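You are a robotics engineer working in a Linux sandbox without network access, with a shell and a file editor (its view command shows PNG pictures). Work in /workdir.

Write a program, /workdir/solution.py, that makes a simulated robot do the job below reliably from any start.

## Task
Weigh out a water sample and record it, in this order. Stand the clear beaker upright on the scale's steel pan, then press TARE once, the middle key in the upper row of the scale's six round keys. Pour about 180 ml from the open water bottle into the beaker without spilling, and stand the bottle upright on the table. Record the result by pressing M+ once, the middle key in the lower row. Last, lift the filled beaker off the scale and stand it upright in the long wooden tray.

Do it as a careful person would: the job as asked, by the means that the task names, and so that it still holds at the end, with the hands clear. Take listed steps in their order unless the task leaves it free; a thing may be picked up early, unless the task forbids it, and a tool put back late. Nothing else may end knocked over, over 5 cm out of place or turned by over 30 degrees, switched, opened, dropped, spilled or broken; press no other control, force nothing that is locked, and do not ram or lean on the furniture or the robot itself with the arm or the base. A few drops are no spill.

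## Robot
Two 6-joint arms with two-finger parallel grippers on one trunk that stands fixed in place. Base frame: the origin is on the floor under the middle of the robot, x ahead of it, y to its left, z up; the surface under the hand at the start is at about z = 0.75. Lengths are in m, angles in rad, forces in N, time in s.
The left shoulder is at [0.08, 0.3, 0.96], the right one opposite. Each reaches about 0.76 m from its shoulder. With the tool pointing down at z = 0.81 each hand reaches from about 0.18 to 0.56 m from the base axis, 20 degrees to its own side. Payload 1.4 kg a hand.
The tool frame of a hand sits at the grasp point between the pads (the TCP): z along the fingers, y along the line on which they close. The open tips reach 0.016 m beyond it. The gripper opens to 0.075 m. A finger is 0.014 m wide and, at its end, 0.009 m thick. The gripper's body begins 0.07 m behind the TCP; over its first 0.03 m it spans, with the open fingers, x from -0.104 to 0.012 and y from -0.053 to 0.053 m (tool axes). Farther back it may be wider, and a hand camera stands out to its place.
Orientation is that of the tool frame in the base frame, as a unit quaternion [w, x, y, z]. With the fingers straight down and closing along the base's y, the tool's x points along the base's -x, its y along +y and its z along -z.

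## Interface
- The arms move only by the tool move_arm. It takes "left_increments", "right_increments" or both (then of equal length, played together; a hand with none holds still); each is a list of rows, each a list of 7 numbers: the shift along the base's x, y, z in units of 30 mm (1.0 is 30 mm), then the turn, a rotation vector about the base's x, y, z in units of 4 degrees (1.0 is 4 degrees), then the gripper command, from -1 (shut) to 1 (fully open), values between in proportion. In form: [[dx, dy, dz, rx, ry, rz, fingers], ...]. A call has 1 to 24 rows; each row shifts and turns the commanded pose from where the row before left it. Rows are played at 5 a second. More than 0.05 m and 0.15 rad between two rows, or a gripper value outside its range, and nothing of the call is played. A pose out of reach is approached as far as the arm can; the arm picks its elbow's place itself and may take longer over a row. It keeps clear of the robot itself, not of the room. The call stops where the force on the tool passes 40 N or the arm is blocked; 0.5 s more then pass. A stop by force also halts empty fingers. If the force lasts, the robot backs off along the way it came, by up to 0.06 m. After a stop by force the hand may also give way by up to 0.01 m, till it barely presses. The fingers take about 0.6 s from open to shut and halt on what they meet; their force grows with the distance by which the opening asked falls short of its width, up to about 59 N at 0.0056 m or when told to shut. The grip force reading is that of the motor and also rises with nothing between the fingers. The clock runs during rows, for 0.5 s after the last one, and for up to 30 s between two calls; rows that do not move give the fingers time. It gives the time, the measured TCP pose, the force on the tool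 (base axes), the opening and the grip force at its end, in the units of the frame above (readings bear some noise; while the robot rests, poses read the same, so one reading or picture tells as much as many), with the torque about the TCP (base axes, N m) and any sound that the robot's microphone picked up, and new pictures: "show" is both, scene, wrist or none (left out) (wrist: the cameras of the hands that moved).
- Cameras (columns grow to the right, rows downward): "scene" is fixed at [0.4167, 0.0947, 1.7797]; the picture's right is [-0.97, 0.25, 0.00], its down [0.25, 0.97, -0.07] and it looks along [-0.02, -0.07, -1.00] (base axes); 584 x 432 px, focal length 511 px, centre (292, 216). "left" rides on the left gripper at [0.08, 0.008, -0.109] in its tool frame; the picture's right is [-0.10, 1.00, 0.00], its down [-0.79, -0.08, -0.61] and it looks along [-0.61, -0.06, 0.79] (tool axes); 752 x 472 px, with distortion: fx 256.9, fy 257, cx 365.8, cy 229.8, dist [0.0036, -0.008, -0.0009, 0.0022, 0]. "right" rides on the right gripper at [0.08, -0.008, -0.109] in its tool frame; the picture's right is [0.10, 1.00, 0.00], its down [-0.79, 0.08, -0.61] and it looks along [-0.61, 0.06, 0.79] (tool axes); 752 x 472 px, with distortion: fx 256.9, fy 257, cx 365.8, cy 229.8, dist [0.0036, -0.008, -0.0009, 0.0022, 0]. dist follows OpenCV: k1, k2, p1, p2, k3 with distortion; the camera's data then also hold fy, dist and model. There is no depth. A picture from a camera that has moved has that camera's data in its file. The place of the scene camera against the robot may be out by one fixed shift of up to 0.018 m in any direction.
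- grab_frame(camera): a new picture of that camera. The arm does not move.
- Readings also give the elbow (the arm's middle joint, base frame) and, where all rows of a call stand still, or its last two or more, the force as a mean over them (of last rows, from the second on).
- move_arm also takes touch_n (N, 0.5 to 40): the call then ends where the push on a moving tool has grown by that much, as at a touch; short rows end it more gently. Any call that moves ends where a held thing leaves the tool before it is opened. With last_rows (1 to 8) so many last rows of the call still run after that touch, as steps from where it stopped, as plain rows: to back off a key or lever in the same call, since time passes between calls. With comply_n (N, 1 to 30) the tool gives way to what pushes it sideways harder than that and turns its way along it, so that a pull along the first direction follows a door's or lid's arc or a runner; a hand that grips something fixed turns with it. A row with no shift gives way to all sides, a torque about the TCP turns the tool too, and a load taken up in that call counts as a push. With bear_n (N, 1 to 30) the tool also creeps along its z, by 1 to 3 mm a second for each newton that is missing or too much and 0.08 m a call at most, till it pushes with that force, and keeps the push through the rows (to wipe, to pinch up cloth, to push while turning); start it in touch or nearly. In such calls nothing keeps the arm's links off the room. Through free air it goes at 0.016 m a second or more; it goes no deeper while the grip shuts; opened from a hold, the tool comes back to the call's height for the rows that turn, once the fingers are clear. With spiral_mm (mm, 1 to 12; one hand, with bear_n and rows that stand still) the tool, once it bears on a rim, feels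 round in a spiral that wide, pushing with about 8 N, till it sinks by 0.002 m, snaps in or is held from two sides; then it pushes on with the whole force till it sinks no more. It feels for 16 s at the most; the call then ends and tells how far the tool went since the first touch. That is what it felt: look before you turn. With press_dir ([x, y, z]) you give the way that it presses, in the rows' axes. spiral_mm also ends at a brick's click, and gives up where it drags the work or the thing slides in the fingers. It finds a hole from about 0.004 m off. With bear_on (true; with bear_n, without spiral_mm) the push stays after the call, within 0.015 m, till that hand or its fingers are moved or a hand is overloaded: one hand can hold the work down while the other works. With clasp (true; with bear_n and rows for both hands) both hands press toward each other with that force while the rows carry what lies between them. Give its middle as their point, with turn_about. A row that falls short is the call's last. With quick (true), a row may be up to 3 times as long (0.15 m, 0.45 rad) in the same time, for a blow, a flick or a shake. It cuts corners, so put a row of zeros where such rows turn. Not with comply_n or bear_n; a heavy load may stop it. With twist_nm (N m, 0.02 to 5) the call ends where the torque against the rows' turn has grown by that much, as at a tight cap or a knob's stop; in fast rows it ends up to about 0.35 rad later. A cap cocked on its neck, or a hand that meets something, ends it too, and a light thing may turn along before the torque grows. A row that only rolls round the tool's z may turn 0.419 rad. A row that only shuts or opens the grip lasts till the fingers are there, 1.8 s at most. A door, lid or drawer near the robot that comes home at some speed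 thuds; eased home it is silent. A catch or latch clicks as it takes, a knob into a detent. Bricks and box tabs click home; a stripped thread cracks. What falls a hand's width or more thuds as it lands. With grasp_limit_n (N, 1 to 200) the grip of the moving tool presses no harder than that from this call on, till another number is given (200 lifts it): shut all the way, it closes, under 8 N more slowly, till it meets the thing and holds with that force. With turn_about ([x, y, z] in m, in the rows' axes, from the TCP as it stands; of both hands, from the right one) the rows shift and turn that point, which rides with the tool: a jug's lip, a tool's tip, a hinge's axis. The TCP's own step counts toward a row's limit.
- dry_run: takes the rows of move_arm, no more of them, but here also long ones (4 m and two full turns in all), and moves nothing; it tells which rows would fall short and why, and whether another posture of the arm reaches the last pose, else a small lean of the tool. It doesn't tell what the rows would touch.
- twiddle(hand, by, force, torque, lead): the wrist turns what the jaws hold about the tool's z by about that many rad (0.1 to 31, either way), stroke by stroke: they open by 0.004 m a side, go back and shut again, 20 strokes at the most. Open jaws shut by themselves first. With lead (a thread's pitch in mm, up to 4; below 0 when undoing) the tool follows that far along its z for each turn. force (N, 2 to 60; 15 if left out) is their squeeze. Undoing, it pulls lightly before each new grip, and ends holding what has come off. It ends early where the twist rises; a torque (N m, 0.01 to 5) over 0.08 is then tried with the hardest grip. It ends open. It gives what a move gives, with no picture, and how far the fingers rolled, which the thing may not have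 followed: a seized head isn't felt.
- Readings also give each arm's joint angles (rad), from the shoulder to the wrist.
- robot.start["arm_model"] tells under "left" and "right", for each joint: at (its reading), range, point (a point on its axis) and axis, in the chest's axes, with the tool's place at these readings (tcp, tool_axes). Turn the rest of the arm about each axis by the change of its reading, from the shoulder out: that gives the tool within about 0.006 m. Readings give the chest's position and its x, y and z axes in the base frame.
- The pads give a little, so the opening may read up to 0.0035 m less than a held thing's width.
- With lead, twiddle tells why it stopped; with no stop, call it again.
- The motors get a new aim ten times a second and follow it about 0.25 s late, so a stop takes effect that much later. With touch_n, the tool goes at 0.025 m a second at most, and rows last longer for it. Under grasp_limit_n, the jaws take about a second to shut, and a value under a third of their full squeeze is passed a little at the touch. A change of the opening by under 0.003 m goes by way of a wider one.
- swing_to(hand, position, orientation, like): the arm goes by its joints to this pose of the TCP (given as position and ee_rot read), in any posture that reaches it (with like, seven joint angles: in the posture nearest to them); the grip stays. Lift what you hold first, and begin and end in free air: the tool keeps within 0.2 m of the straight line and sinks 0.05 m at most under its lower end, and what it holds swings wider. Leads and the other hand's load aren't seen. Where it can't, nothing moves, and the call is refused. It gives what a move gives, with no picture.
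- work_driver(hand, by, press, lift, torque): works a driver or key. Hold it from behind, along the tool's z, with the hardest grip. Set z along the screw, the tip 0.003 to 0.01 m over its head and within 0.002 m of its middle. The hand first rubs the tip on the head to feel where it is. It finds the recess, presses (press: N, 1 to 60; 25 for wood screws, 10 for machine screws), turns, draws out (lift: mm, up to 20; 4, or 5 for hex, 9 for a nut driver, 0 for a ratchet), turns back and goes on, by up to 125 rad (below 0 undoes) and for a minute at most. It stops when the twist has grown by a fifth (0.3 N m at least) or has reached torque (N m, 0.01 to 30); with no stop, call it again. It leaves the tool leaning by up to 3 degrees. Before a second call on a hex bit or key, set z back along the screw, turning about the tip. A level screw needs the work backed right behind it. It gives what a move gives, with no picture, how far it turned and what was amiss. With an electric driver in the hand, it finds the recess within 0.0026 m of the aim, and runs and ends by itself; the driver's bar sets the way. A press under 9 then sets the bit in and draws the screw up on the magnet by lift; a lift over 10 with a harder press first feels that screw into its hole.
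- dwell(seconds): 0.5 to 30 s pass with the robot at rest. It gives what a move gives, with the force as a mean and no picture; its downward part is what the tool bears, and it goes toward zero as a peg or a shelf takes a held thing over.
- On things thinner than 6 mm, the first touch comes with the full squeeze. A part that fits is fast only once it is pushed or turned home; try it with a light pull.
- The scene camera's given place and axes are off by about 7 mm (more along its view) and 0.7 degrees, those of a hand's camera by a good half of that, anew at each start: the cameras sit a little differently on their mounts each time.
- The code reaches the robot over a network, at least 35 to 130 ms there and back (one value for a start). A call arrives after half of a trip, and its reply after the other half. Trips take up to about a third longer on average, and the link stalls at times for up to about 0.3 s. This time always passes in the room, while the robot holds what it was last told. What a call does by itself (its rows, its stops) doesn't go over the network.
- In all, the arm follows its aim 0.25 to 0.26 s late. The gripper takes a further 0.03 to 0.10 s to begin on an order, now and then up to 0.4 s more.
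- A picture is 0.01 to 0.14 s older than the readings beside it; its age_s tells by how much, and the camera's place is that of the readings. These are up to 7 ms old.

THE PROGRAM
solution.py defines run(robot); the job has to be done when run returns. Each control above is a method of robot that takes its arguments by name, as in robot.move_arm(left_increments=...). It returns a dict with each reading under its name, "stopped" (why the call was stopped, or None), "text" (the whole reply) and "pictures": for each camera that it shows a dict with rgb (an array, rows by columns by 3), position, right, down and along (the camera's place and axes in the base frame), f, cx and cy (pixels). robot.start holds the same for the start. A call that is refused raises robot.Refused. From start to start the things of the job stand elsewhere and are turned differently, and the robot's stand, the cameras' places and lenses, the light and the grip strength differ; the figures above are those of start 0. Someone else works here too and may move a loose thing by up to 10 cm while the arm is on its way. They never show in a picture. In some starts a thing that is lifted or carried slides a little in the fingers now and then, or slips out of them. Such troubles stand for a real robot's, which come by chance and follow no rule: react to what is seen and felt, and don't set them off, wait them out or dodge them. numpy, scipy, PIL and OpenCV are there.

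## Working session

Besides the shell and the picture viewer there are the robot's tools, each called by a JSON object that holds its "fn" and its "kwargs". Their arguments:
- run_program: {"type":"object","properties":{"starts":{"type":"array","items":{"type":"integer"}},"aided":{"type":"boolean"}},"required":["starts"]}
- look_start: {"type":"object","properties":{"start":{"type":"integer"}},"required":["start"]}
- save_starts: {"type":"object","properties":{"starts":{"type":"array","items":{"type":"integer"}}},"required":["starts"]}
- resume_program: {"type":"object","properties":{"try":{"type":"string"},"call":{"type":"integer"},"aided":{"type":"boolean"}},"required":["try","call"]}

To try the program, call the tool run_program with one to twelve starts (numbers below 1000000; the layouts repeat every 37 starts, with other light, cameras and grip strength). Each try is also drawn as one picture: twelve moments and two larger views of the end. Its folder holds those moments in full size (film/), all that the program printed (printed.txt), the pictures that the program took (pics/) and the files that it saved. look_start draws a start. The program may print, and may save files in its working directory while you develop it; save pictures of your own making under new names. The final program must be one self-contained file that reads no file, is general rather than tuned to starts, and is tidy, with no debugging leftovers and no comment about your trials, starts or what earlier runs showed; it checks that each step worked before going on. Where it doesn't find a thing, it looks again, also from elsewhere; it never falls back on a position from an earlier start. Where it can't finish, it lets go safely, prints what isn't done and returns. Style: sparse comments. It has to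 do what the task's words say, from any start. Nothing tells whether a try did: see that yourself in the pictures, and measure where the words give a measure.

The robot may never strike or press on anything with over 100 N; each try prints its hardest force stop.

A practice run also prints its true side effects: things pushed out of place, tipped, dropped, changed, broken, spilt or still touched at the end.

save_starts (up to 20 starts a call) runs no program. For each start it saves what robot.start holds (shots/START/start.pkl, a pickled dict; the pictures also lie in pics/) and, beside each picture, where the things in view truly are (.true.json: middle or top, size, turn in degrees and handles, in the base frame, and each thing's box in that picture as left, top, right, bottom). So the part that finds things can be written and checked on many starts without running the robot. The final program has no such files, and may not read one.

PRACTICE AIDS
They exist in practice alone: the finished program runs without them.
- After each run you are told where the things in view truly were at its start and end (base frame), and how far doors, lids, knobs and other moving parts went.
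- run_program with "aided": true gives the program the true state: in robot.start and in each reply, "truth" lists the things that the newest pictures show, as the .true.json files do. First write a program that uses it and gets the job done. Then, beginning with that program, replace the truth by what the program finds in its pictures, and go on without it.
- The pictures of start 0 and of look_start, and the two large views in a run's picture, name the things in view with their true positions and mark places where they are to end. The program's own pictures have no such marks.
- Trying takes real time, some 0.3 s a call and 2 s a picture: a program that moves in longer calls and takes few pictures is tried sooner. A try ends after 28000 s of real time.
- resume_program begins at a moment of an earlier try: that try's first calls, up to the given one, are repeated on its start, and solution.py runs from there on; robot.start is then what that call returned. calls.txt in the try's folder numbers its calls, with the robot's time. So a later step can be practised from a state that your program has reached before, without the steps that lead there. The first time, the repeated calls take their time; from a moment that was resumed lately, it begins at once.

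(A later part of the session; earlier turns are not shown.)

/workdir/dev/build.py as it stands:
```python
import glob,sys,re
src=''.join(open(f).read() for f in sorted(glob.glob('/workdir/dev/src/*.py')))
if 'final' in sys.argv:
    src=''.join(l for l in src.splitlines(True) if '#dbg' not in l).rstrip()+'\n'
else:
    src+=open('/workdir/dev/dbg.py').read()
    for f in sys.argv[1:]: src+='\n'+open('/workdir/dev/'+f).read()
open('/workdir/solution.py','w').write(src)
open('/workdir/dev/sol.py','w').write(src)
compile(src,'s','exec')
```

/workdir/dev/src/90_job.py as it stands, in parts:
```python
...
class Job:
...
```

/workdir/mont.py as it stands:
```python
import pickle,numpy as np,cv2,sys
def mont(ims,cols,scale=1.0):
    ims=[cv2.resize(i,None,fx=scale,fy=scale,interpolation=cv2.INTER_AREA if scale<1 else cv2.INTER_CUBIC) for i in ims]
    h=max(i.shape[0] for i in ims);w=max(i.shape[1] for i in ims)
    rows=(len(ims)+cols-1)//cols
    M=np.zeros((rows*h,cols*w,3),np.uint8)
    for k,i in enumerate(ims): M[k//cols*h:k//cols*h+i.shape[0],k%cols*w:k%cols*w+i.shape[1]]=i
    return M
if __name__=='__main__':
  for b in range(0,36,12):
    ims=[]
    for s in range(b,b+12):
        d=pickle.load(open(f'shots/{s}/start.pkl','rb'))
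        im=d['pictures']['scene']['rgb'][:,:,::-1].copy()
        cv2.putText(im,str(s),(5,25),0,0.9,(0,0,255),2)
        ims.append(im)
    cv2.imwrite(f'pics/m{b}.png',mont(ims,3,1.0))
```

```bash
cd /workdir/dev; sed -n 301,600p src/90_job.py; cat dbg.py sumr.py
```

```text
    # The steps

    def bottle_plans(self, lifts):
        def plans(place):
            for lift in lifts:
                for heading in (0, -15, -30, -45, -60):
                    yield [grip_at(place, heading, lift, 0.088), aim(place + 0.1 * Z - 0.1 * level(heading), heading, lift - 5)]
        return plans

    def beaker_plans(self, goal):
        def plans(place):
            # The camera hangs below the hand, so flat grips are taken higher and only where the reach calls for them.
            far = norm((place - self.right.shoulder)[:2]) > 0.72
            for lift, height in [(78, 0.082)] if far else [(55, 0.075), (60, 0.075), (65, 0.075), (71, 0.082)]:
                yield [grip_at(base, bearing(base - self.right.shoulder), lift, height)
                       for base in (place, self.drawn_in(place), goal, self.over_pan(goal))]
        return plans

    def park_bottle(self):
        park = self.scale.at(PARK)
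        self.carry(self.left, self.over_pan(park), self.scale.heading)
        self.set_down(self.left, park)

    def clear_way(self):
        """Move the bottle from before the scale to its side, and hold it there ready for pouring."""
        arm, bottle, first_stage = self.left, self.bottle, 0
        if bottle.place[1] < self.scale.at(PARK)[1] - 0.06:
            self.grasp(arm, bottle, self.bottle_plans((75, 70, 65)))
            self.lift(arm, bottle.weight - self.grams * GRAM)
            self.carry(arm, self.over_pan(bottle.place), heading_of(arm.planned))
            self.park_bottle()
            first_stage = len(bottle.stages) - 1
        self.grasp(arm, bottle, self.bottle_plans((80, 75)), first_stage)

    def load_scale(self):
        """Stand the beaker on the pan unless it is there, and check that the scale bears it."""
        arm, beaker = self.right, self.beaker
        if not self.on_pan(beaker.place):
            far = norm((self.scale.at(PAN) - arm.shoulder)[:2]) > 0.71
            spot = self.scale.at(PAN - ((0.056, 0.046, 0) if far else (0.04, 0.035, 0)))
            self.grasp(arm, beaker, self.beaker_plans(spot))
            self.lift(arm, beaker.weight + self.grams * GRAM)
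            self.carry(arm, self.drawn_in(beaker.place))
            self.carry(arm, self.over_pan(spot))
            self.set_down(arm, spot)
            self.withdraw(arm)
        tag('check pan')  #dbg
        self.watch()
        self.beaker_moved()
        grams = self.weigh()
        if not self.on_pan(beaker.place) or grams < (-5 if self.tared else 20):
            raise Setback("the beaker does not stand on the pan")
        self.grams = grams if self.tared else 0

    def fingertip(self, key):
        """The panel's frame as the right camera sees it, and the fingertip's place from a key in its axes."""
        panel = self.scale.see(self.right.look())
        if panel is None:
            raise Setback("the keys cannot be seen")
        note('tip', (apply(inv(panel), apply(self.right.pose, PRESS_POINT)) - on_panel(key)) * 1000, keys())  #dbg
        return panel, apply(inv(panel), apply(self.right.pose, PRESS_POINT)) - on_panel(key)

    def push(self, key, lead):
        """Steer the fingertip onto a key and push until it clicks; gives how far it drifted on the last stretch."""
        arm, normal = self.right, self.scale.panel[:3, 2]
        for gap in (0.017, 0.011, 0.011, 0.011, 0.011, 0.011):
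            panel, off = self.fingertip(key)
            if arm.clicks or (norm((off - lead)[:2]) < 0.0018 and off[2] < 0.015):
                break
            if abs(off[2] - gap) > 0.003:
                arm.shift((gap - off[2]) * normal, 0.02)
            arm.point_at(apply(panel, on_panel(key) + lead), PRESS_POINT, normal, 0.001)
        else:
            raise Setback("the fingertip did not come to rest over the key")
        if not arm.clicks:
            arm.shift((KEY_HEIGHT + 0.0015 - off[2]) * normal, 0.008)
        if not arm.clicks:
            off = self.fingertip(key)[1]
        for force in (2.5, 4, 6):
            if not arm.clicks and norm(off[:2]) < 0.0045:
                arm.shift(-0.002 * normal, 0.008, force=-force * normal)
                tip_report(self, key)  #dbg
        return (off - lead) * [1, 1, 0]

    def press(self, key):
        """Press a key once; tells whether it clicked."""
        arm, normal, lead = self.right, self.scale.panel[:3, 2], np.zeros(3)
        tag('press')  #dbg
        place = apply(self.scale.panel, on_panel(key))
        turns = [aim(place, self.scale.heading + 70 - 30 * s, 55 + 15 * s, -35 * s) for s in np.linspace(0, 1, 9)]
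        T = arm.pick(([shifted(T, gap * normal - T[:3, :3] @ PRESS_POINT) for gap in (0, 0.04)] for T in turns), 0.18)[0]
        clear = shifted(T, 0.07 * normal - 0.02 * T[:3, 2])
        arm.grip, arm.point, arm.clicks = -1, PRESS_POINT, 0
        arm.travel(clear)
        for _ in range(ATTEMPTS):
            try:
                arm.move(shifted(T, 0.03 * normal))
                lead = -0.6 * self.push(key, lead)
            except Setback as setback:
                print(f"Setback: {setback}.")
                note('SETBACK', setback)  #dbg
            arm.shift(0.025 * normal, 0.08, force=np.zeros(3))
            if arm.clicks:
                break
        arm.move(clear)
        note('clicks', arm.clicks)  #dbg
        return arm.clicks > 0

    def tare(self):
        self.tared = self.tared or self.press(TARE)
        self.watch()
        self.tared = abs(self.weigh()) <= 1
        if not self.tared:
            raise Setback("the display did not go to zero")

    def pour_pose(self, beaker, tilt):
        """The left tool's frame with the bottle's lip over the beaker and the hand above the bottle."""
        axis = self.scale.heading + POUR_AXIS
        R = turn(level(axis) * rad(tilt)) @ turn(Z * rad(axis))
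        over = np.interp(tilt, (45, 60, 70, 80), (0.095, 0.055, 0.04, 0.03))
        lip = beaker + (BEAKER_HEIGHT + over) * Z + 0.002 * level(axis + 90)
        return frame(R @ turn(Z * rad(-POUR_SPIN)), lip - R @ [0, -MOUTH_RADIUS, BOTTLE_HEIGHT]) @ inv(self.bottle.in_hand)

    def tip(self, beaker, tilt, rate):
        start, self.tilt = self.tilt, tilt
        rows = max(1, round(5 * abs(tilt - start) / rate))
        self.left.point = apply(self.bottle.in_hand, (0, 0, 0.072 + 0.025 * (tilt / 90) ** 3))
        self.left.trace([self.pour_pose(beaker, start + s * (tilt - start)) for s in eased(rows)], rest=0,
                        force=(self.bottle.weight - self.grams * GRAM) * Z)

    def start_flow(self, beaker):
        """Tip the bottle in steps, checking it and the beaker before each, until the display rises."""
        before = self.grams
        while self.grams < before + 2:
            if self.tilt > 100:
                raise Failed("no more water comes")
            self.check_hold(self.left)
            if self.beaker_moved():
                raise Setback("the beaker has moved")
            self.tip(beaker, self.tilt + np.clip(0.03 * (SAMPLE - self.grams), 0.4, 2.5), 8)
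            self.grams = self.reading()
            if self.grams is None or self.grams < before - 3:
                self.grams = before
                raise Setback("the display does not show the sample")
            pour_report(self, self.tilt, 0)  #dbg

    def fill(self, beaker):
        """Steer the flow by the display, ever slower, until what is under way completes the sample."""
        flow = 0
        while self.tilt < 105:
            seconds_left = (SAMPLE - self.grams) / max(flow, 0.1) - 0.5
            if seconds_left < 1:
                return time.sleep(max(seconds_left, 0))
            clock = self.left.clock
            self.tip(beaker, self.tilt + np.clip(0.01 * (SAMPLE - self.grams), 0.2, 0.8) - 0.01 * min(flow, 20), 10)
            grams = self.reading()
            if grams is None or not -3 < grams - self.grams < 70:
                return
            flow += 0.7 * ((grams - self.grams) / (self.left.clock - clock) - flow)
            self.grams = grams
            pour_report(self, self.tilt, flow)  #dbg

    def dispense(self):
        """Bring the lifted bottle over the beaker, pour until the display shows the sample and tip it back."""
        tag('tilt')  #dbg
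        self.beaker_moved()
        beaker, self.tilt, onset = self.beaker.place, 45, 65
        self.left.move(self.pour_pose(beaker, self.tilt), 0.06)
        try:
            self.check_hold(self.left)
            while self.grams < SAMPLE - SHORTFALL:
                self.tip(beaker, onset, 8)
                tag('pour')  #dbg
                self.start_flow(beaker)
                self.fill(beaker)
                onset = self.tilt - 1.5
                tag('untilt')  #dbg
                self.tip(beaker, self.tilt - 10, 25)
                self.grams = self.weigh()
                note('poured', self.grams)  #dbg
        finally:
            self.tip(beaker, 45, 15)

    def pour(self):
        arm, bottle = self.left, self.bottle
        if self.grams < SAMPLE - SHORTFALL:
            if arm.held is None:
                self.clear_way()
            self.persist(self.load_scale, self.right, self.beaker)
            self.lift(arm, bottle.weight - self.grams * GRAM)
            self.carry(arm, self.over_pan(bottle.place) + 0.005 * Z, self.scale.heading + POUR_AXIS - POUR_SPIN)
            self.dispense()
            self.park_bottle()
            self.withdraw(arm)
        self.inspect(arm, bottle)

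    def record(self):
        self.load_scale()
        if not self.press(MEMORY_PLUS):
            raise Failed("M+ did not click")

    def see_tray(self, arm, sights):
        views = [self.look_from(arm, *sight) for sight in sights]
        tray = find_tray(views, np.r_[self.scale.at((-0.1, -0.25, 0))[:2], self.floor + TRAY_FLOOR], (0.2, 0.15))
        if tray is None:
            raise Setback("the tray cannot be seen")
        return tray

    def spot_in(self, tray):
        """The place nearest the tray's middle to which the held beaker can be brought."""
        arm, spots = self.right, apply(tray, np.outer((0, -0.04, 0.04, -0.08, 0.08), X))
        T = arm.pick(([self.beaker.held_at(spot, bearing(spot - arm.shoulder))] for spot in spots), 0.1)[0]
        return (T @ self.beaker.in_hand)[:3, 3]

    def unload_scale(self):
        """Take the beaker to the tray, while the left camera makes sure that the tray stays under it."""
        arm, beaker = self.right, self.beaker
        tag('tray')  #dbg
        arm.grip = 1.0
        tray = self.see_tray(arm, TRAY_SIGHTS)
        left_error = self.see_tray(self.left, [TRAY_WATCH])[:3, 3] - tray[:3, 3]
        if norm(left_error) > 0.04:
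            raise Setback("the tray has moved")
        self.rest(self.left)
        self.grasp(arm, beaker, self.beaker_plans(tray[:3, 3]))
        self.lift(arm, beaker.weight + self.grams * GRAM)
        self.carry(arm, self.drawn_in(beaker.place))
        spot, heights = self.spot_in(tray), [0.135, 0.04]
        for _ in range(ATTEMPTS):
            self.carry(arm, spot + heights[0] * Z)
            tray = shifted(self.see_tray(self.left, [TRAY_WATCH]), -left_error)
            if np.any(np.abs(apply(inv(tray), spot)[:2]) > (0.09, 0.007)):
                spot = self.spot_in(tray)
            elif not (heights := heights[1:]):
                break
        else:
            raise Setback("the tray keeps moving")
        self.set_down(arm, spot)
        self.withdraw(arm)
        seen = find_tray([self.inspect(arm, beaker)], tray[:3, 3], (0.12, 0.12))
        note('in tray', apply(inv(tray if seen is None else seen), beaker.place) * 1000)  #dbg
        if np.any(np.abs(apply(inv(tray if seen is None else seen), beaker.place)[:2]) > (0.11, 0.024)):
            raise Setback("the beaker does not stand in the tray")
        self.rest(self.left)

    def steps(self):
        return [("find the things", self.survey, self.right, None),
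                ("move the bottle aside", self.clear_way, self.left, self.bottle),
                ("stand the beaker on the pan", self.load_scale, self.right, self.beaker),
                ("press TARE", self.tare, self.right, None),
                ("pour the sample and stand the bottle on the table", self.pour, self.left, self.bottle),
                ("press M+", self.record, self.right, self.beaker),
                ("stand the beaker in the tray", self.unload_scale, self.right, self.beaker)]


def run(robot):
    job = Job(robot)
    steps = job.steps()
    for number, (_, *step) in enumerate(steps):
        try:
            job.persist(*step)
        except (Failed, robot.Refused) as reason:
            note('FAILED', reason, _tb.format_exc())  #dbg
            print(f"Stopped because {reason}. Not done: " + "; ".join(step[0] for step in steps[number:]) + ".")
            for arm in job.scale.arms:
                with suppress(Failed, robot.Refused):
                    job.let_go(arm)
            return
    print(f"Done: {job.grams} g of water weighed out and recorded.")


import pickle as _pickle, traceback as _tb, time as _time
np.set_printoptions(precision=2, suppress=True, linewidth=200)
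_OUT = []
_LOG = []
_J = []
_S = dict(truth={}, tag='', clock=0, n=0, job=None, reply=None)


def note(*a):
    if not _OUT: _OUT.append(open('out.txt', 'w') if _S['job'] is not None or _S['n'] else None)
    print(f"[{_S['n']} {_S['clock']:.0f}s]", *a, file=_OUT[0], flush=True)


def tag(t):
    _S['tag'] = t
    note('==', t)


def trace(arm, reply, rows):
    e = apart(arm.planned, arm.pose)
    extra = [ln for ln in reply['text'].split('\n') if not ln.startswith(('left_', 'right_', 'chest', 'clock', 'left joints', 'right joints'))]
    note('  ', arm.hand[0], rows, 'at', (arm.pose[:3, 3] * 1000).round().astype(int), 'err', (e[:3] * 1000).round(1), np.degrees(e[3:]).round(1), 'gap', arm.gap, 'F', reply[arm.hand + '_ft_force'], *[x for x in extra if not x.startswith('head pan')])
    _J.append(dict(n=_S['n'], hand=arm.hand, tag=_S['tag'], q=arm.q, goal=arm.goal, command=arm.command, way=arm.way, force=arm.force, point=arm.point, rows=rows))


def keep(view):
    if not _S['n']: return
    j = _S['job']
    _LOG.append(dict(n=_S['n'], tag=_S['tag'], hand=view.arm.hand, png=cv2.imencode('.png', view.rgb.astype(np.uint8), [cv2.IMWRITE_PNG_COMPRESSION, 1])[1], q=view.q, gap=view.gap, pose=view.pose, tool=view.tool, focal=view.focal, centre=view.centre,
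                     distortion=view.distortion, truth={k: dict(v) for k, v in _S['truth'].items()}, fresh=[t['name'] for t in _S['reply'].get('truth', [])], state=j.scale.state.copy(), clock=_S['clock']))
    l = _LOG[-1]
    l['file'] = f"v{len(_LOG):03d}.png"
    open(l['file'], 'wb').write(l.pop('png').tobytes())


def true_place(name):
    T = _S['truth']
    return _S['job'].scale.at(np.array(T[name]['centre']) - T['tare key']['centre'] + [0, -.0009, .0011])


_NAMES = dict(beaker='lab beaker', bottle='water bottle')
_HALF = dict(beaker=0.047, bottle=0.106)


def true_base(thing):
    return true_place(_NAMES[thing.name]) - _HALF[thing.name] * Z


def report(thing, place, match, what):
    T = _S['truth']
    e = ((place - true_base(thing)) * 1000).round(1) if 'tare key' in T and _NAMES[thing.name] in T else ''
    note('FOUND', thing.name, what, (place * 1000).round(), 'match', round(match, 2), 'error', e)


def tell(arm, thing):
    if not _S['truth']: return
    if thing.name == 'beaker': arm.look()
    t = _S['truth'][_NAMES[thing.name]]
    mid = apply(thing.in_hand, _HALF[thing.name] * Z)
    note('HELD', thing.name, (true_base(thing) * 1000).round(), 'tilt', t.get('tilt'), 'slide in tool', ((apply(inv(arm.pose), true_place(_NAMES[thing.name])) - mid) * 1000).round(1), 'fresh' if _NAMES[thing.name] in [t['name'] for t in _S['reply'].get('truth', [])] else 'stale')


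def keys():
    return {k: t['now'] for k, t in _S['truth'].items() if k.endswith('key') and t.get('now', 0) > 0.00005}


def tip_report(job, key):
    view = job.right.look()
    T = align_panel(view, job.scale.panel, (2, 1))[0]
    note('tip', (apply(inv(T), apply(view.tool, PRESS_POINT)) - on_panel(key)) * 1000, keys(), 'clicks', job.right.clicks)


def pour_report(job, tilt, flow):
    t = _S['truth'].get('water bottle')
    extra = ''
    if t:
        mid = apply(job.left.pose @ job.bottle.in_hand, 0.106 * Z)
        extra = (t.get('tilt'), ((true_place('water bottle') - mid) * 1000).round(1), {k: v for k, v in _S['truth']['lab beaker'].items() if k not in ('name', 'centre', 'tilt', 'yaw', 'size', 'foot_top_z', 'box')})
    note('POUR', round(_S['clock'], 2), 'tilt', round(tilt, 1), 'grams', job.grams, 'flow', round(flow, 1), *extra)


def tray_report(spot, heading, match, hand):
    T = _S['truth']
    e = (((spot - true_place('wooden weight tray')) * 1000).round(1), T['wooden weight tray']['yaw']) if 'wooden weight tray' in T else ''
    note('TRAY', hand, (spot * 1000).round(), heading, 'match', round(match, 2), 'error', *e)


class _Proxy:
    def __init__(s, robot):
        s.robot, s.start, s.Refused = robot, robot.start, robot.Refused
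        for t in s.start.get('truth', []): _S['truth'][t['name']] = t

    def __getattr__(s, name):
        def call(**k):
            r = getattr(s.robot, name)(**k)
            _S['n'] += 1
            _S['clock'] = r.get('clock', _S['clock'])
            _S['reply'] = r
            for t in r.get('truth', []): _S['truth'][t['name']] = t
            return r
        return call


_run = run


def run(robot):
    t0 = _time.process_time()
    try:
        _run(_Proxy(robot))
    except Exception:
        note(_tb.format_exc())
        print(_tb.format_exc()[-600:])
    finally:
        for l in _LOG:
            arm = getattr(_S['job'], l['hand'])
            l['final_pose'], l['final_state'], l['mount'] = arm.chain.pose(l['q'] + arm.offset) @ arm.mount, _S['job'].scale.state, arm.mount
        _pickle.dump(_LOG, open('log.pkl', 'wb'))
        _pickle.dump(_J, open('joints.pkl', 'wb'))
        note('cpu', round(_time.process_time() - t0))
import sys,glob,re
for d in sorted(glob.glob(f'/workdir/runs/{sys.argv[1]}*')):
    t=open(d+'/out.txt').read().splitlines()
    o=[];last=None
    for l in t:
        s=re.sub(r'\s+',' ',l).replace('[ ','[').replace('. ',' ').replace('.]',']')
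        if re.search('SETBACK|FAILED|poured|out of reach|stopped|thud|crack|Error|in tray',l): o.append(s[:170])
        elif re.search(r'\] clicks',l): o.append('c'+l.split()[-1])
        elif 'panel' in l and re.search('poor|no panel',l): o.append('p'+l.split()[0][1:])
        elif 'track' in l:
            v=[float(x) for x in re.search(r'track \S+ \[(.*)\]',l)[1].split()];m=float(l.split()[3])
            if (last is not None and max(abs(a-b) for a,b in zip(v,last))>2.5) or m<.7: o.append(f'{l.split()[0]}] slide {m} {[round(x) for x in v]}')
            last=v
        elif '] grip' in l: last=None
    print(d.split('/')[-1],' | '.join(o))
```

```bash
cd /workdir/dev; python build.py final; wc ../solution.py; python -m pyflakes ../solution.py 2>&1 | head; cp ../solution.py final_v15.py; cp -r src src_v15
```

```text
 1298  7145 60290 ../solution.py
python3.13: No module named pyflakes
```

{"fn": "run_program", "kwargs": {"starts": [43,45,48,50,53,56]}}

```text
start 43: the program ran to its end; ended at 375 s after 238 calls; force stops 0; side effects: none; picture: runs/016_start43/film.png
truly, at the start (base frame, m): lab beaker middle [0.619, -0.063, 0.797], turned 152.0 degrees; weighing surface top [0.588, 0.177, 0.857], turned 0.0 degrees; tare key middle [0.65, 0.047, 0.821], slid to -0.0 (shut 0.0, open 0.001); water bottle middle [0.388, 0.03, 0.856], turned -172.0 degrees; work table top [0.807, -0.2, 0.75], turned 0.0 degrees; memory plus key middle [0.645, 0.032, 0.809], slid to -0.0 (shut 0.0, open 0.001); weight tray top [0.54, -0.21, 0.756], turned 0.0 degrees; steel weighing bowl middle [0.45, -0.35, 0.774], turned 0.0 degrees; scale power switch middle [0.47, 0.141, 0.805], turned to 12.0 degrees (shut -12.0, open 12.0); wooden weight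 tray middle [0.54, -0.21, 0.758], turned 0.0 degrees; steel scale pan middle [0.588, 0.177, 0.851], turned 0.0 degrees; bench scale middle [0.588, 0.151, 0.802], turned 0.0 degrees; ballast tub middle [0.528, -0.512, 0.793], turned 28.0 degrees; nut middle [0.703, -0.337, 0.758], turned 13.0 degrees; nut middle [0.713, -0.351, 0.758], turned 31.0 degrees; soup spoon middle [0.625, -0.55, 0.759], turned 79.0 degrees
truly, at the end (base frame, m): lab beaker middle [0.539, -0.205, 0.803], turned 141.0 degrees; weighing surface top [0.588, 0.177, 0.857], turned 0.0 degrees; water bottle middle [0.619, 0.376, 0.856], turned -112.0 degrees; work table top [0.807, -0.2, 0.75], turned 0.0 degrees; memory plus key middle [0.645, 0.032, 0.809], slid to -0.0 (shut 0.0, open 0.001); weight tray top [0.54, -0.21, 0.756], turned 0.0 degrees; steel weighing bowl middle [0.45, -0.35, 0.774], turned 0.0 degrees; wooden weight tray middle [0.54, -0.21, 0.758], turned 0.0 degrees; scale power switch middle [0.47, 0.141, 0.805], turned to 12.0 degrees (shut -12.0, open 12.0); steel scale pan middle [0.588, 0.177, 0.851], turned 0.0 degrees; bench scale middle [0.588, 0.151, 0.802], turned 0.0 degrees; ballast tub middle [0.528, -0.512, 0.793], turned 28.0 degrees; nut middle [0.703, -0.337, 0.758], turned 13.0 degrees; pieces key middle [0.627, 0.032, 0.809], slid to -0.0 (shut 0.0, open 0.001); nut middle [0.713, -0.351, 0.758], turned 31.0 degrees; nut middle [0.722, -0.346, 0.766], turned 17.0 degrees
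truly, parts that move: tare key slides from 0 (shut) to 1 (open) mm: -0 at the start, -0 to 0.3 on the way, -0 at the end; memory plus key slides from 0 (shut) to 1 (open) mm: -0 at the start, -0 to 1.2 on the way, -0 at the end; scale power switch turns from -12 (shut) to 12 (open) degrees: 12 at the start, 12 to 12 on the way, 12 at the end; zero key slides from 0 (shut) to 1 (open) mm: -0 at the start, -0 to -0 on the way, -0 at the end; pieces key slides from 0 (shut) to 1 (open) mm: -0 at the start, -0 to -0 on the way, -0 at the end; cal key slides from 0 (shut) to 1 (open) mm: -0 at the start, -0 to -0 on the way, -0 at the end; unit key slides from 0 (shut) to 1 (open) mm: -0 at the start, -0 to -0 on the way, -0 at the end; weight case lid turns from 0 (shut) to 105 (open) degrees: -0 at the start, -0 to -0 on the way, -0 at the end
Done: 179 g of water weighed out and recorded.

start 45: the program ran to its end; ended at 1078 s after 725 calls; force stops 0; side effects: none; picture: runs/016_start45/film.png
truly, at the start (base frame, m): lab beaker middle [0.525, -0.061, 0.797], turned 12.0 degrees; weighing surface top [0.588, 0.177, 0.857], turned 0.0 degrees; tare key middle [0.65, 0.047, 0.821], slid to -0.0 (shut 0.0, open 0.001); water bottle middle [0.379, 0.022, 0.856], turned -11.0 degrees; work table top [0.807, -0.2, 0.75], turned 0.0 degrees; memory plus key middle [0.645, 0.032, 0.809], slid to -0.0 (shut 0.0, open 0.001); weight tray top [0.54, -0.21, 0.756], turned 0.0 degrees; steel weighing bowl middle [0.45, -0.35, 0.774], turned 0.0 degrees; scale power switch middle [0.47, 0.141, 0.805], turned to 12.0 degrees (shut -12.0, open 12.0); wooden weight tray middle [0.54, -0.21, 0.758], turned 0.0 degrees; steel scale pan middle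 [0.588, 0.177, 0.851], turned 0.0 degrees; bench scale middle [0.588, 0.151, 0.802], turned 0.0 degrees; ballast tub middle [0.528, -0.512, 0.793], turned 28.0 degrees; nut middle [0.703, -0.337, 0.758], turned 13.0 degrees; soup spoon middle [0.625, -0.55, 0.759], turned 79.0 degrees; nut middle [0.713, -0.351, 0.758], turned 31.0 degrees
truly, at the end (base frame, m): lab beaker middle [0.528, 0.13, 0.904], turned 26.0 degrees; weighing surface top [0.588, 0.177, 0.857], turned 0.0 degrees; tare key middle [0.65, 0.047, 0.821], slid to -0.0 (shut 0.0, open 0.001); water bottle middle [0.612, 0.377, 0.856], turned 47.0 degrees; work table top [0.807, -0.2, 0.75], turned 0.0 degrees; memory plus key middle [0.645, 0.032, 0.809], slid to -0.0 (shut 0.0, open 0.001); steel scale pan middle [0.588, 0.177, 0.851], turned 0.0 degrees; wooden weight tray middle [0.54, -0.21, 0.758], turned 0.0 degrees; pieces key middle [0.627, 0.032, 0.809], slid to -0.0 (shut 0.0, open 0.001); zero key middle [0.632, 0.047, 0.821], slid to -0.0 (shut 0.0, open 0.001); bench scale middle [0.588, 0.151, 0.802], turned 0.0 degrees; cal key middle [0.663, 0.032, 0.809], slid to -0.0 (shut 0.0, open 0.001); scale power switch middle [0.47, 0.141, 0.805], turned to 12.0 degrees (shut -12.0, open 12.0); unit key middle [0.668, 0.047, 0.821], slid to -0.0 (shut 0.0, open 0.001); steel weighing bowl middle [0.45, -0.35, 0.774], turned 0.0 degrees; nut middle [0.703, -0.337, 0.758], turned 13.0 degrees
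truly, parts that move: tare key slides from 0 (shut) to 1 (open) mm: -0 at the start, -0 to -0 on the way, -0 at the end; memory plus key slides from 0 (shut) to 1 (open) mm: -0 at the start, -0 to -0 on the way, -0 at the end; scale power switch turns from -12 (shut) to 12 (open) degrees: 12 at the start, 12 to 12 on the way, 12 at the end; zero key slides from 0 (shut) to 1 (open) mm: -0 at the start, -0 to -0 on the way, -0 at the end; pieces key slides from 0 (shut) to 1 (open) mm: -0 at the start, -0 to -0 on the way, -0 at the end; cal key slides from 0 (shut) to 1 (open) mm: -0 at the start, -0 to -0 on the way, -0 at the end; unit key slides from 0 (shut) to 1 (open) mm: -0 at the start, -0 to -0 on the way, -0 at the end; weight case lid turns from 0 (shut) to 105 (open) degrees: -0 at the start, -0 to -0 on the way, -0 at the end
Setback: the display did not go to zero.
Setback: the display did not go to zero.
Setback: the display did not go to zero.
Setback: the display did not go to zero.
Setback: the display did not go to zero.
Setback: the display did not go to zero.
Stopped because it went wrong too often. Not done: press TARE; pour the sample and stand the bottle on the table; press M+; stand the beaker in the tray.

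start 48: the program ran to its end; ended at 535 s after 383 calls; force stops 0; side effects: key count was pressed out of turn; picture: runs/016_start48/film.png
truly, at the start (base frame, m): lab beaker middle [0.654, -0.023, 0.797], turned 77.0 degrees; weighing surface top [0.588, 0.227, 0.857], turned 0.0 degrees; tare key middle [0.65, 0.097, 0.821], slid to -0.0 (shut 0.0, open 0.001); water bottle middle [0.404, 0.116, 0.856], turned -80.0 degrees; work table top [0.807, -0.15, 0.75], turned 0.0 degrees; memory plus key middle [0.645, 0.082, 0.809], slid to -0.0 (shut 0.0, open 0.001); weight tray top [0.54, -0.16, 0.756], turned 0.0 degrees; steel weighing bowl middle [0.45, -0.3, 0.774], turned 0.0 degrees; scale power switch middle [0.47, 0.191, 0.805], turned to 12.0 degrees (shut -12.0, open 12.0); steel scale pan middle [0.588, 0.227, 0.851], turned 0.0 degrees; bench scale middle [0.588, 0.201, 0.802], turned 0.0 degrees; ballast tub middle [0.528, -0.462, 0.793], turned 28.0 degrees; wooden weight tray middle [0.54, -0.16, 0.758], turned 0.0 degrees; soup spoon middle [0.625, -0.5, 0.759], turned 79.0 degrees; zero key middle [0.632, 0.097, 0.821], slid to -0.0 (shut 0.0, open 0.001); pieces key middle [0.627, 0.082, 0.809], slid to -0.0 (shut 0.0, open 0.001)
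truly, at the end (base frame, m): lab beaker middle [0.536, -0.156, 0.803], turned 69.0 degrees; weighing surface top [0.588, 0.227, 0.857], turned 0.0 degrees; water bottle middle [0.615, 0.427, 0.856], turned -15.0 degrees; work table top [0.807, -0.15, 0.75], turned 0.0 degrees; weight tray top [0.54, -0.16, 0.756], turned 0.0 degrees; steel weighing bowl middle [0.45, -0.3, 0.774], turned 0.0 degrees; scale power switch middle [0.47, 0.191, 0.805], turned to 12.0 degrees (shut -12.0, open 12.0); wooden weight tray middle [0.54, -0.16, 0.758], turned 0.0 degrees; steel scale pan middle [0.588, 0.227, 0.851], turned 0.0 degrees; bench scale middle [0.588, 0.201, 0.802], turned 0.0 degrees; ballast tub middle [0.528, -0.462, 0.793], turned 28.0 degrees; zero key middle [0.632, 0.097, 0.821], slid to -0.0 (shut 0.0, open 0.001); pieces key middle [0.627, 0.082, 0.809], slid to -0.0 (shut 0.0, open 0.001); nut middle [0.703, -0.287, 0.758], turned 13.0 degrees; nut middle [0.713, -0.301, 0.758], turned 31.0 degrees; nut middle [0.722, -0.296, 0.766], turned 17.0 degrees
truly, parts that move: tare key slides from 0 (shut) to 1 (open) mm: -0 at the start, -0 to 1 on the way, -0 at the end; memory plus key slides from 0 (shut) to 1 (open) mm: -0 at the start, -0 to -0 on the way, -0 at the end; scale power switch turns from -12 (shut) to 12 (open) degrees: 12 at the start, 12 to 12 on the way, 12 at the end; zero key slides from 0 (shut) to 1 (open) mm: -0 at the start, -0 to -0 on the way, -0 at the end; pieces key slides from 0 (shut) to 1 (open) mm: -0 at the start, -0 to -0 on the way, -0 at the end; cal key slides from 0 (shut) to 1 (open) mm: -0 at the start, -0 to -0 on the way, -0 at the end; unit key slides from 0 (shut) to 1 (open) mm: -0 at the start, -0 to -0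 on the way, -0 at the end; weight case lid turns from 0 (shut) to 105 (open) degrees: -0 at the start, -0 to -0 on the way, -0 at the end
Setback: the keys cannot be seen.
Setback: the keys cannot be seen.
Setback: the display did not go to zero.
Done: 179 g of water weighed out and recorded.

start 50: the program ran to its end; ended at 371 s after 237 calls; force stops 0; side effects: none; picture: runs/016_start50/film.png
truly, at the start (base frame, m): lab beaker middle [0.517, -0.067, 0.797], turned -93.0 degrees; weighing surface top [0.538, 0.177, 0.857], turned 0.0 degrees; tare key middle [0.6, 0.047, 0.821], slid to -0.0 (shut 0.0, open 0.001); water bottle middle [0.375, -0.084, 0.856], turned -41.0 degrees; work table top [0.757, -0.2, 0.75], turned 0.0 degrees; memory plus key middle [0.595, 0.032, 0.809], slid to -0.0 (shut 0.0, open 0.001); weight tray top [0.49, -0.21, 0.756], turned 0.0 degrees; steel weighing bowl middle [0.4, -0.35, 0.774], turned 0.0 degrees; scale power switch middle [0.42, 0.141, 0.805], turned to 12.0 degrees (shut -12.0, open 12.0); wooden weight tray middle [0.49, -0.21, 0.758], turned 0.0 degrees; steel scale pan middle [0.538, 0.177, 0.851], turned 0.0 degrees; bench scale middle [0.538, 0.151, 0.802], turned 0.0 degrees; ballast tub middle [0.478, -0.512, 0.793], turned 28.0 degrees; nut middle [0.653, -0.337, 0.758], turned 13.0 degrees; nut middle [0.663, -0.351, 0.758], turned 31.0 degrees; nut middle [0.672, -0.346, 0.766], turned 17.0 degrees
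truly, at the end (base frame, m): lab beaker middle [0.49, -0.2, 0.803], turned -100.0 degrees; weighing surface top [0.538, 0.177, 0.857], turned 0.0 degrees; water bottle middle [0.563, 0.378, 0.856], turned 18.0 degrees; work table top [0.757, -0.2, 0.75], turned 0.0 degrees; weight tray top [0.49, -0.21, 0.756], turned 0.0 degrees; steel weighing bowl middle [0.4, -0.35, 0.774], turned 0.0 degrees; steel scale pan middle [0.538, 0.177, 0.851], turned 0.0 degrees; wooden weight tray middle [0.49, -0.21, 0.758], turned 0.0 degrees; scale power switch middle [0.42, 0.141, 0.805], turned to 12.0 degrees (shut -12.0, open 12.0); bench scale middle [0.538, 0.151, 0.802], turned 0.0 degrees; ballast tub middle [0.478, -0.512, 0.793], turned 28.0 degrees; nut middle [0.653, -0.337, 0.758], turned 13.0 degrees; zero key middle [0.582, 0.047, 0.821], slid to -0.0 (shut 0.0, open 0.001); pieces key middle [0.577, 0.032, 0.809], slid to -0.0 (shut 0.0, open 0.001); nut middle [0.663, -0.351, 0.758], turned 31.0 degrees; nut middle [0.672, -0.346, 0.766], turned 17.0 degrees
truly, parts that move: tare key slides from 0 (shut) to 1 (open) mm: -0 at the start, -0 to 0.5 on the way, -0 at the end; memory plus key slides from 0 (shut) to 1 (open) mm: -0 at the start, -0 to 0.7 on the way, -0 at the end; scale power switch turns from -12 (shut) to 12 (open) degrees: 12 at the start, 12 to 12 on the way, 12 at the end; zero key slides from 0 (shut) to 1 (open) mm: -0 at the start, -0 to -0 on the way, -0 at the end; pieces key slides from 0 (shut) to 1 (open) mm: -0 at the start, -0 to -0 on the way, -0 at the end; cal key slides from 0 (shut) to 1 (open) mm: -0 at the start, -0 to -0 on the way, -0 at the end; unit key slides from 0 (shut) to 1 (open) mm: -0 at the start, -0 to -0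 on the way, -0 at the end; weight case lid turns from 0 (shut) to 105 (open) degrees: -0 at the start, -0 to -0 on the way, -0 at the end
Done: 177 g of water weighed out and recorded.

start 53: the program ran to its end; ended at 388 s after 285 calls; force stops 0; side effects: none; picture: runs/016_start53/film.png
truly, at the start (base frame, m): lab beaker middle [0.516, -0.069, 0.797], turned -59.0 degrees; weighing surface top [0.588, 0.177, 0.857], turned 0.0 degrees; tare key middle [0.65, 0.047, 0.821], slid to -0.0 (shut 0.0, open 0.001); water bottle middle [0.404, 0.001, 0.856], turned 19.0 degrees; work table top [0.807, -0.2, 0.75], turned 0.0 degrees; memory plus key middle [0.645, 0.032, 0.809], slid to -0.0 (shut 0.0, open 0.001); weight tray top [0.54, -0.21, 0.756], turned 0.0 degrees; steel weighing bowl middle [0.45, -0.35, 0.774], turned 0.0 degrees; scale power switch middle [0.47, 0.141, 0.805], turned to 12.0 degrees (shut -12.0, open 12.0); wooden weight tray middle [0.54, -0.21, 0.758], turned 0.0 degrees; steel scale pan middle [0.588, 0.177, 0.851], turned 0.0 degrees; bench scale middle [0.588, 0.151, 0.802], turned 0.0 degrees; ballast tub middle [0.528, -0.512, 0.793], turned 28.0 degrees; nut middle [0.703, -0.337, 0.758], turned 13.0 degrees; zero key middle [0.632, 0.047, 0.821], slid to -0.0 (shut 0.0, open 0.001); yellow sample dish middle [0.72, -0.34, 0.763], turned 0.0 degrees
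truly, at the end (base frame, m): lab beaker middle [0.531, 0.137, 0.904], turned -43.0 degrees; weighing surface top [0.588, 0.177, 0.857], turned 0.0 degrees; tare key middle [0.65, 0.047, 0.821], slid to -0.0 (shut 0.0, open 0.001); water bottle middle [0.623, 0.37, 0.856], turned 79.0 degrees; memory plus key middle [0.645, 0.032, 0.809], slid to -0.0 (shut 0.0, open 0.001); weight tray top [0.54, -0.21, 0.756], turned 0.0 degrees; zero key middle [0.632, 0.047, 0.821], slid to -0.0 (shut 0.0, open 0.001); pieces key middle [0.627, 0.032, 0.809], slid to -0.0 (shut 0.0, open 0.001); cal key middle [0.663, 0.032, 0.809], slid to -0.0 (shut 0.0, open 0.001); unit key middle [0.668, 0.047, 0.821], slid to -0.0 (shut 0.0, open 0.001); steel scale pan middle [0.588, 0.177, 0.851], turned 0.0 degrees; wooden weight tray middle [0.54, -0.21, 0.758], turned 0.0 degrees; scale power switch middle [0.47, 0.141, 0.805], turned to 12.0 degrees (shut -12.0, open 12.0); bench scale middle [0.588, 0.151, 0.802], turned 0.0 degrees; weight case lid middle [0.85, -0.21, 0.8], turned to -0.0 degrees (shut 0.0, open 105.0); nut middle [0.722, -0.346, 0.766], turned 17.0 degrees
truly, parts that move: tare key slides from 0 (shut) to 1 (open) mm: -0 at the start, -0 to 0.6 on the way, -0 at the end; memory plus key slides from 0 (shut) to 1 (open) mm: -0 at the start, -0 to 0.1 on the way, -0 at the end; scale power switch turns from -12 (shut) to 12 (open) degrees: 12 at the start, 12 to 12 on the way, 12 at the end; zero key slides from 0 (shut) to 1 (open) mm: -0 at the start, -0 to -0 on the way, -0 at the end; pieces key slides from 0 (shut) to 1 (open) mm: -0 at the start, -0 to -0 on the way, -0 at the end; cal key slides from 0 (shut) to 1 (open) mm: -0 at the start, -0 to -0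 on the way, -0 at the end; unit key slides from 0 (shut) to 1 (open) mm: -0 at the start, -0 to -0 on the way, -0 at the end; weight case lid turns from 0 (shut) to 105 (open) degrees: -0 at the start, -0 to -0 on the way, -0 at the end
Stopped because M+ did not click. Not done: press M+; stand the beaker in the tray.

start 56: the program ran to its end; ended at 358 s after 235 calls; force stops 0; side effects: none; picture: runs/016_start56/film.png
truly, at the start (base frame, m): lab beaker middle [0.673, -0.065, 0.797], turned -165.0 degrees; weighing surface top [0.638, 0.177, 0.857], turned 0.0 degrees; tare key middle [0.7, 0.047, 0.821], slid to -0.0 (shut 0.0, open 0.001); water bottle middle [0.456, -0.024, 0.856], turned -16.0 degrees; work table top [0.857, -0.2, 0.75], turned 0.0 degrees; memory plus key middle [0.695, 0.032, 0.809], slid to -0.0 (shut 0.0, open 0.001); weight tray top [0.59, -0.21, 0.756], turned 0.0 degrees; steel weighing bowl middle [0.5, -0.35, 0.774], turned 0.0 degrees; wooden weight tray middle [0.59, -0.21, 0.758], turned 0.0 degrees; steel scale pan middle [0.638, 0.177, 0.851], turned 0.0 degrees; bench scale middle [0.638, 0.151, 0.802], turned 0.0 degrees; ballast tub middle [0.578, -0.512, 0.793], turned 28.0 degrees; nut middle [0.753, -0.337, 0.758], turned 13.0 degrees; soup spoon middle [0.675, -0.55, 0.759], turned 79.0 degrees; zero key middle [0.682, 0.047, 0.821], slid to -0.0 (shut 0.0, open 0.001); nut middle [0.763, -0.351, 0.758], turned 31.0 degrees
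truly, at the end (base frame, m): lab beaker middle [0.584, -0.204, 0.803], turned -177.0 degrees; weighing surface top [0.638, 0.177, 0.857], turned 0.0 degrees; tare key middle [0.7, 0.047, 0.821], slid to -0.0 (shut 0.0, open 0.001); water bottle middle [0.673, 0.374, 0.856], turned -15.0 degrees; work table top [0.857, -0.2, 0.75], turned 0.0 degrees; weight tray top [0.59, -0.21, 0.756], turned 0.0 degrees; steel weighing bowl middle [0.5, -0.35, 0.774], turned 0.0 degrees; wooden weight tray middle [0.59, -0.21, 0.758], turned 0.0 degrees; scale power switch middle [0.52, 0.141, 0.805], turned to 12.0 degrees (shut -12.0, open 12.0); steel scale pan middle [0.638, 0.177, 0.851], turned 0.0 degrees; bench scale middle [0.638, 0.151, 0.802], turned 0.0 degrees; ballast tub middle [0.578, -0.512, 0.793], turned 28.0 degrees; pieces key middle [0.677, 0.032, 0.809], slid to -0.0 (shut 0.0, open 0.001); zero key middle [0.682, 0.047, 0.821], slid to -0.0 (shut 0.0, open 0.001); nut middle [0.753, -0.337, 0.758], turned 13.0 degrees; nut middle [0.763, -0.351, 0.758], turned 31.0 degrees
truly, parts that move: tare key slides from 0 (shut) to 1 (open) mm: -0 at the start, -0 to 1.2 on the way, -0 at the end; memory plus key slides from 0 (shut) to 1 (open) mm: -0 at the start, -0 to 1.2 on the way, -0 at the end; zero key slides from 0 (shut) to 1 (open) mm: -0 at the start, -0 to -0 on the way, -0 at the end; pieces key slides from 0 (shut) to 1 (open) mm: -0 at the start, -0 to -0 on the way, -0 at the end; cal key slides from 0 (shut) to 1 (open) mm: -0 at the start, -0 to -0 on the way, -0 at the end; unit key slides from 0 (shut) to 1 (open) mm: -0 at the start, -0 to -0 on the way, -0 at the end; weight case lid turns from 0 (shut) to 105 (open) degrees: -0 at the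 start, -0 to -0 on the way, -0 at the end; scale power switch turns from -12 (shut) to 12 (open) degrees: 12 at the start, 12 to 12 on the way, 12 at the end
Done: 177 g of water weighed out and recorded.
```

```bash
cd /workdir; ls runs/016_start45 runs/016_start45/pics | head -30; ls runs/016_start45/pics | wc -l; sed -n 1,5p runs/016_start45/calls.txt | cut -c1-300; cat show.py
```

```text
runs/016_start45:
calls.txt
film
film.png
pics
printed.txt
solution.py

runs/016_start45/pics:
000_left.json
000_left.png
000_right.json
000_right.png
000_scene.json
000_scene.png
005_right.json
005_right.png
007_right.json
007_right.png
010_right.json
010_right.png
012_right.json
012_right.png
015_right.json
015_right.png
017_left.json
017_left.png
020_left.json
020_left.png
022_left.json
404
1 2.0 s move_arm
2 4.0 s move_arm
3 6.8 s move_arm
4 6.9 s grab_frame
5 9.2 s move_arm
import pickle,cv2,numpy as np,sys,glob
from mont import mont
run=(glob.glob(f'/workdir/runs/{sys.argv[1]}')+glob.glob(f'/workdir/runs/{sys.argv[1]}*'))[0];sel=sys.argv[2].split(',');cols=int(sys.argv[3]);sc=float(sys.argv[4])
crop=[int(x) for x in sys.argv[5].split(',')] if len(sys.argv)>5 else [0,472,0,752]
L=pickle.load(open(f'{run}/log.pkl','rb'));ims=[]
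def hit(l):
    for s in sel:
        if '-' in s and s[0].isdigit():
            a,b=s.split('-')
            if int(a)<=l['n']<=int(b): return True
        elif s==str(l['n']) or s==l['tag']: return True
for l in L:
    if hit(l):
        im=(l['rgb'] if 'rgb' in l else cv2.imread(run+'/'+l['file']))[::-1,::-1,::-1][crop[0]:crop[1],crop[2]:crop[3]]
        im=cv2.resize(im,None,fx=sc,fy=sc,interpolation=cv2.INTER_AREA if sc<1 else cv2.INTER_CUBIC)
        cv2.putText(im,f"{l['n']} {l['tag']}",(3,12),0,.4,(0,0,255),1);ims.append(im)
cv2.imwrite('/workdir/pics/a.png',mont(ims,cols,1))
```

View /workdir/runs/016_start48/film.png

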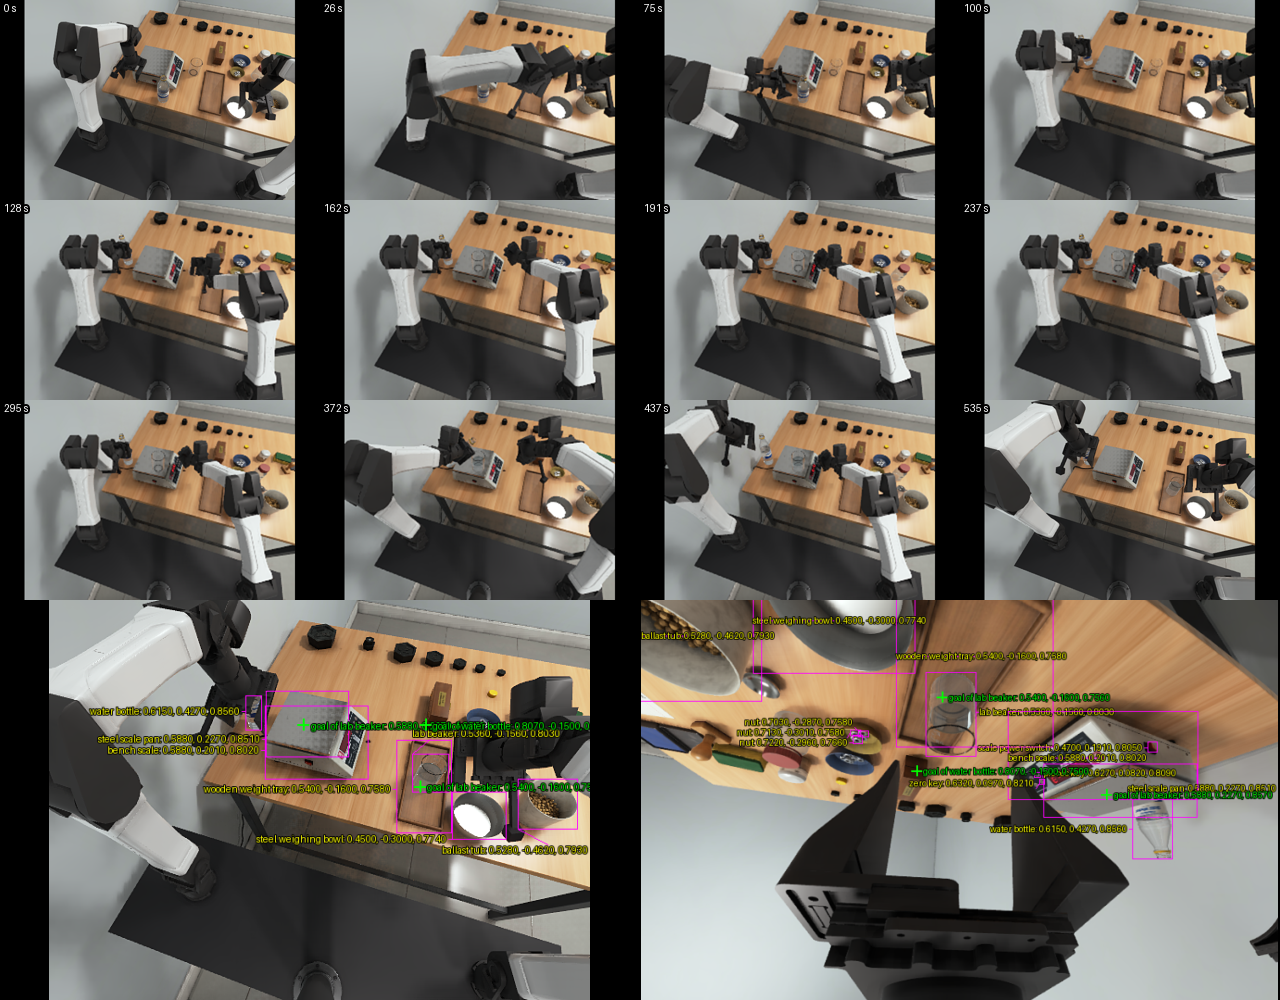

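```bash
cd /workdir/dev; cat > e8.py <<'E'
ATTEMPTS = 2
Job.steps = (lambda f: lambda self: f(self)[:6])(Job.steps)
E
python build.py e8.py; cat tips.py
```

```text
import sys,glob,re
for d in sorted(glob.glob(f'/workdir/runs/{sys.argv[1]}*')):
    o=[]
    for l in open(d+'/out.txt'):
        m=re.search(r'\] tip \[(.*?)\] (\{.*\})',l)
        if m:
            k=re.findall(r"'(\w)[\w ]*': ([\d.]+)",m[2]);o.append('('+' '.join('%d'%round(float(x)) for x in m[1].split())+')'+''.join(f'{a.upper()}{float(b)*1000:.1f}' for a,b in k))
        elif 'heard' in l: o.append('<'+l.split('heard')[1].strip()[:40]+'>')
        elif '] clicks' in l: o.append('||')
    print(d.split('/')[-1],*o)
```

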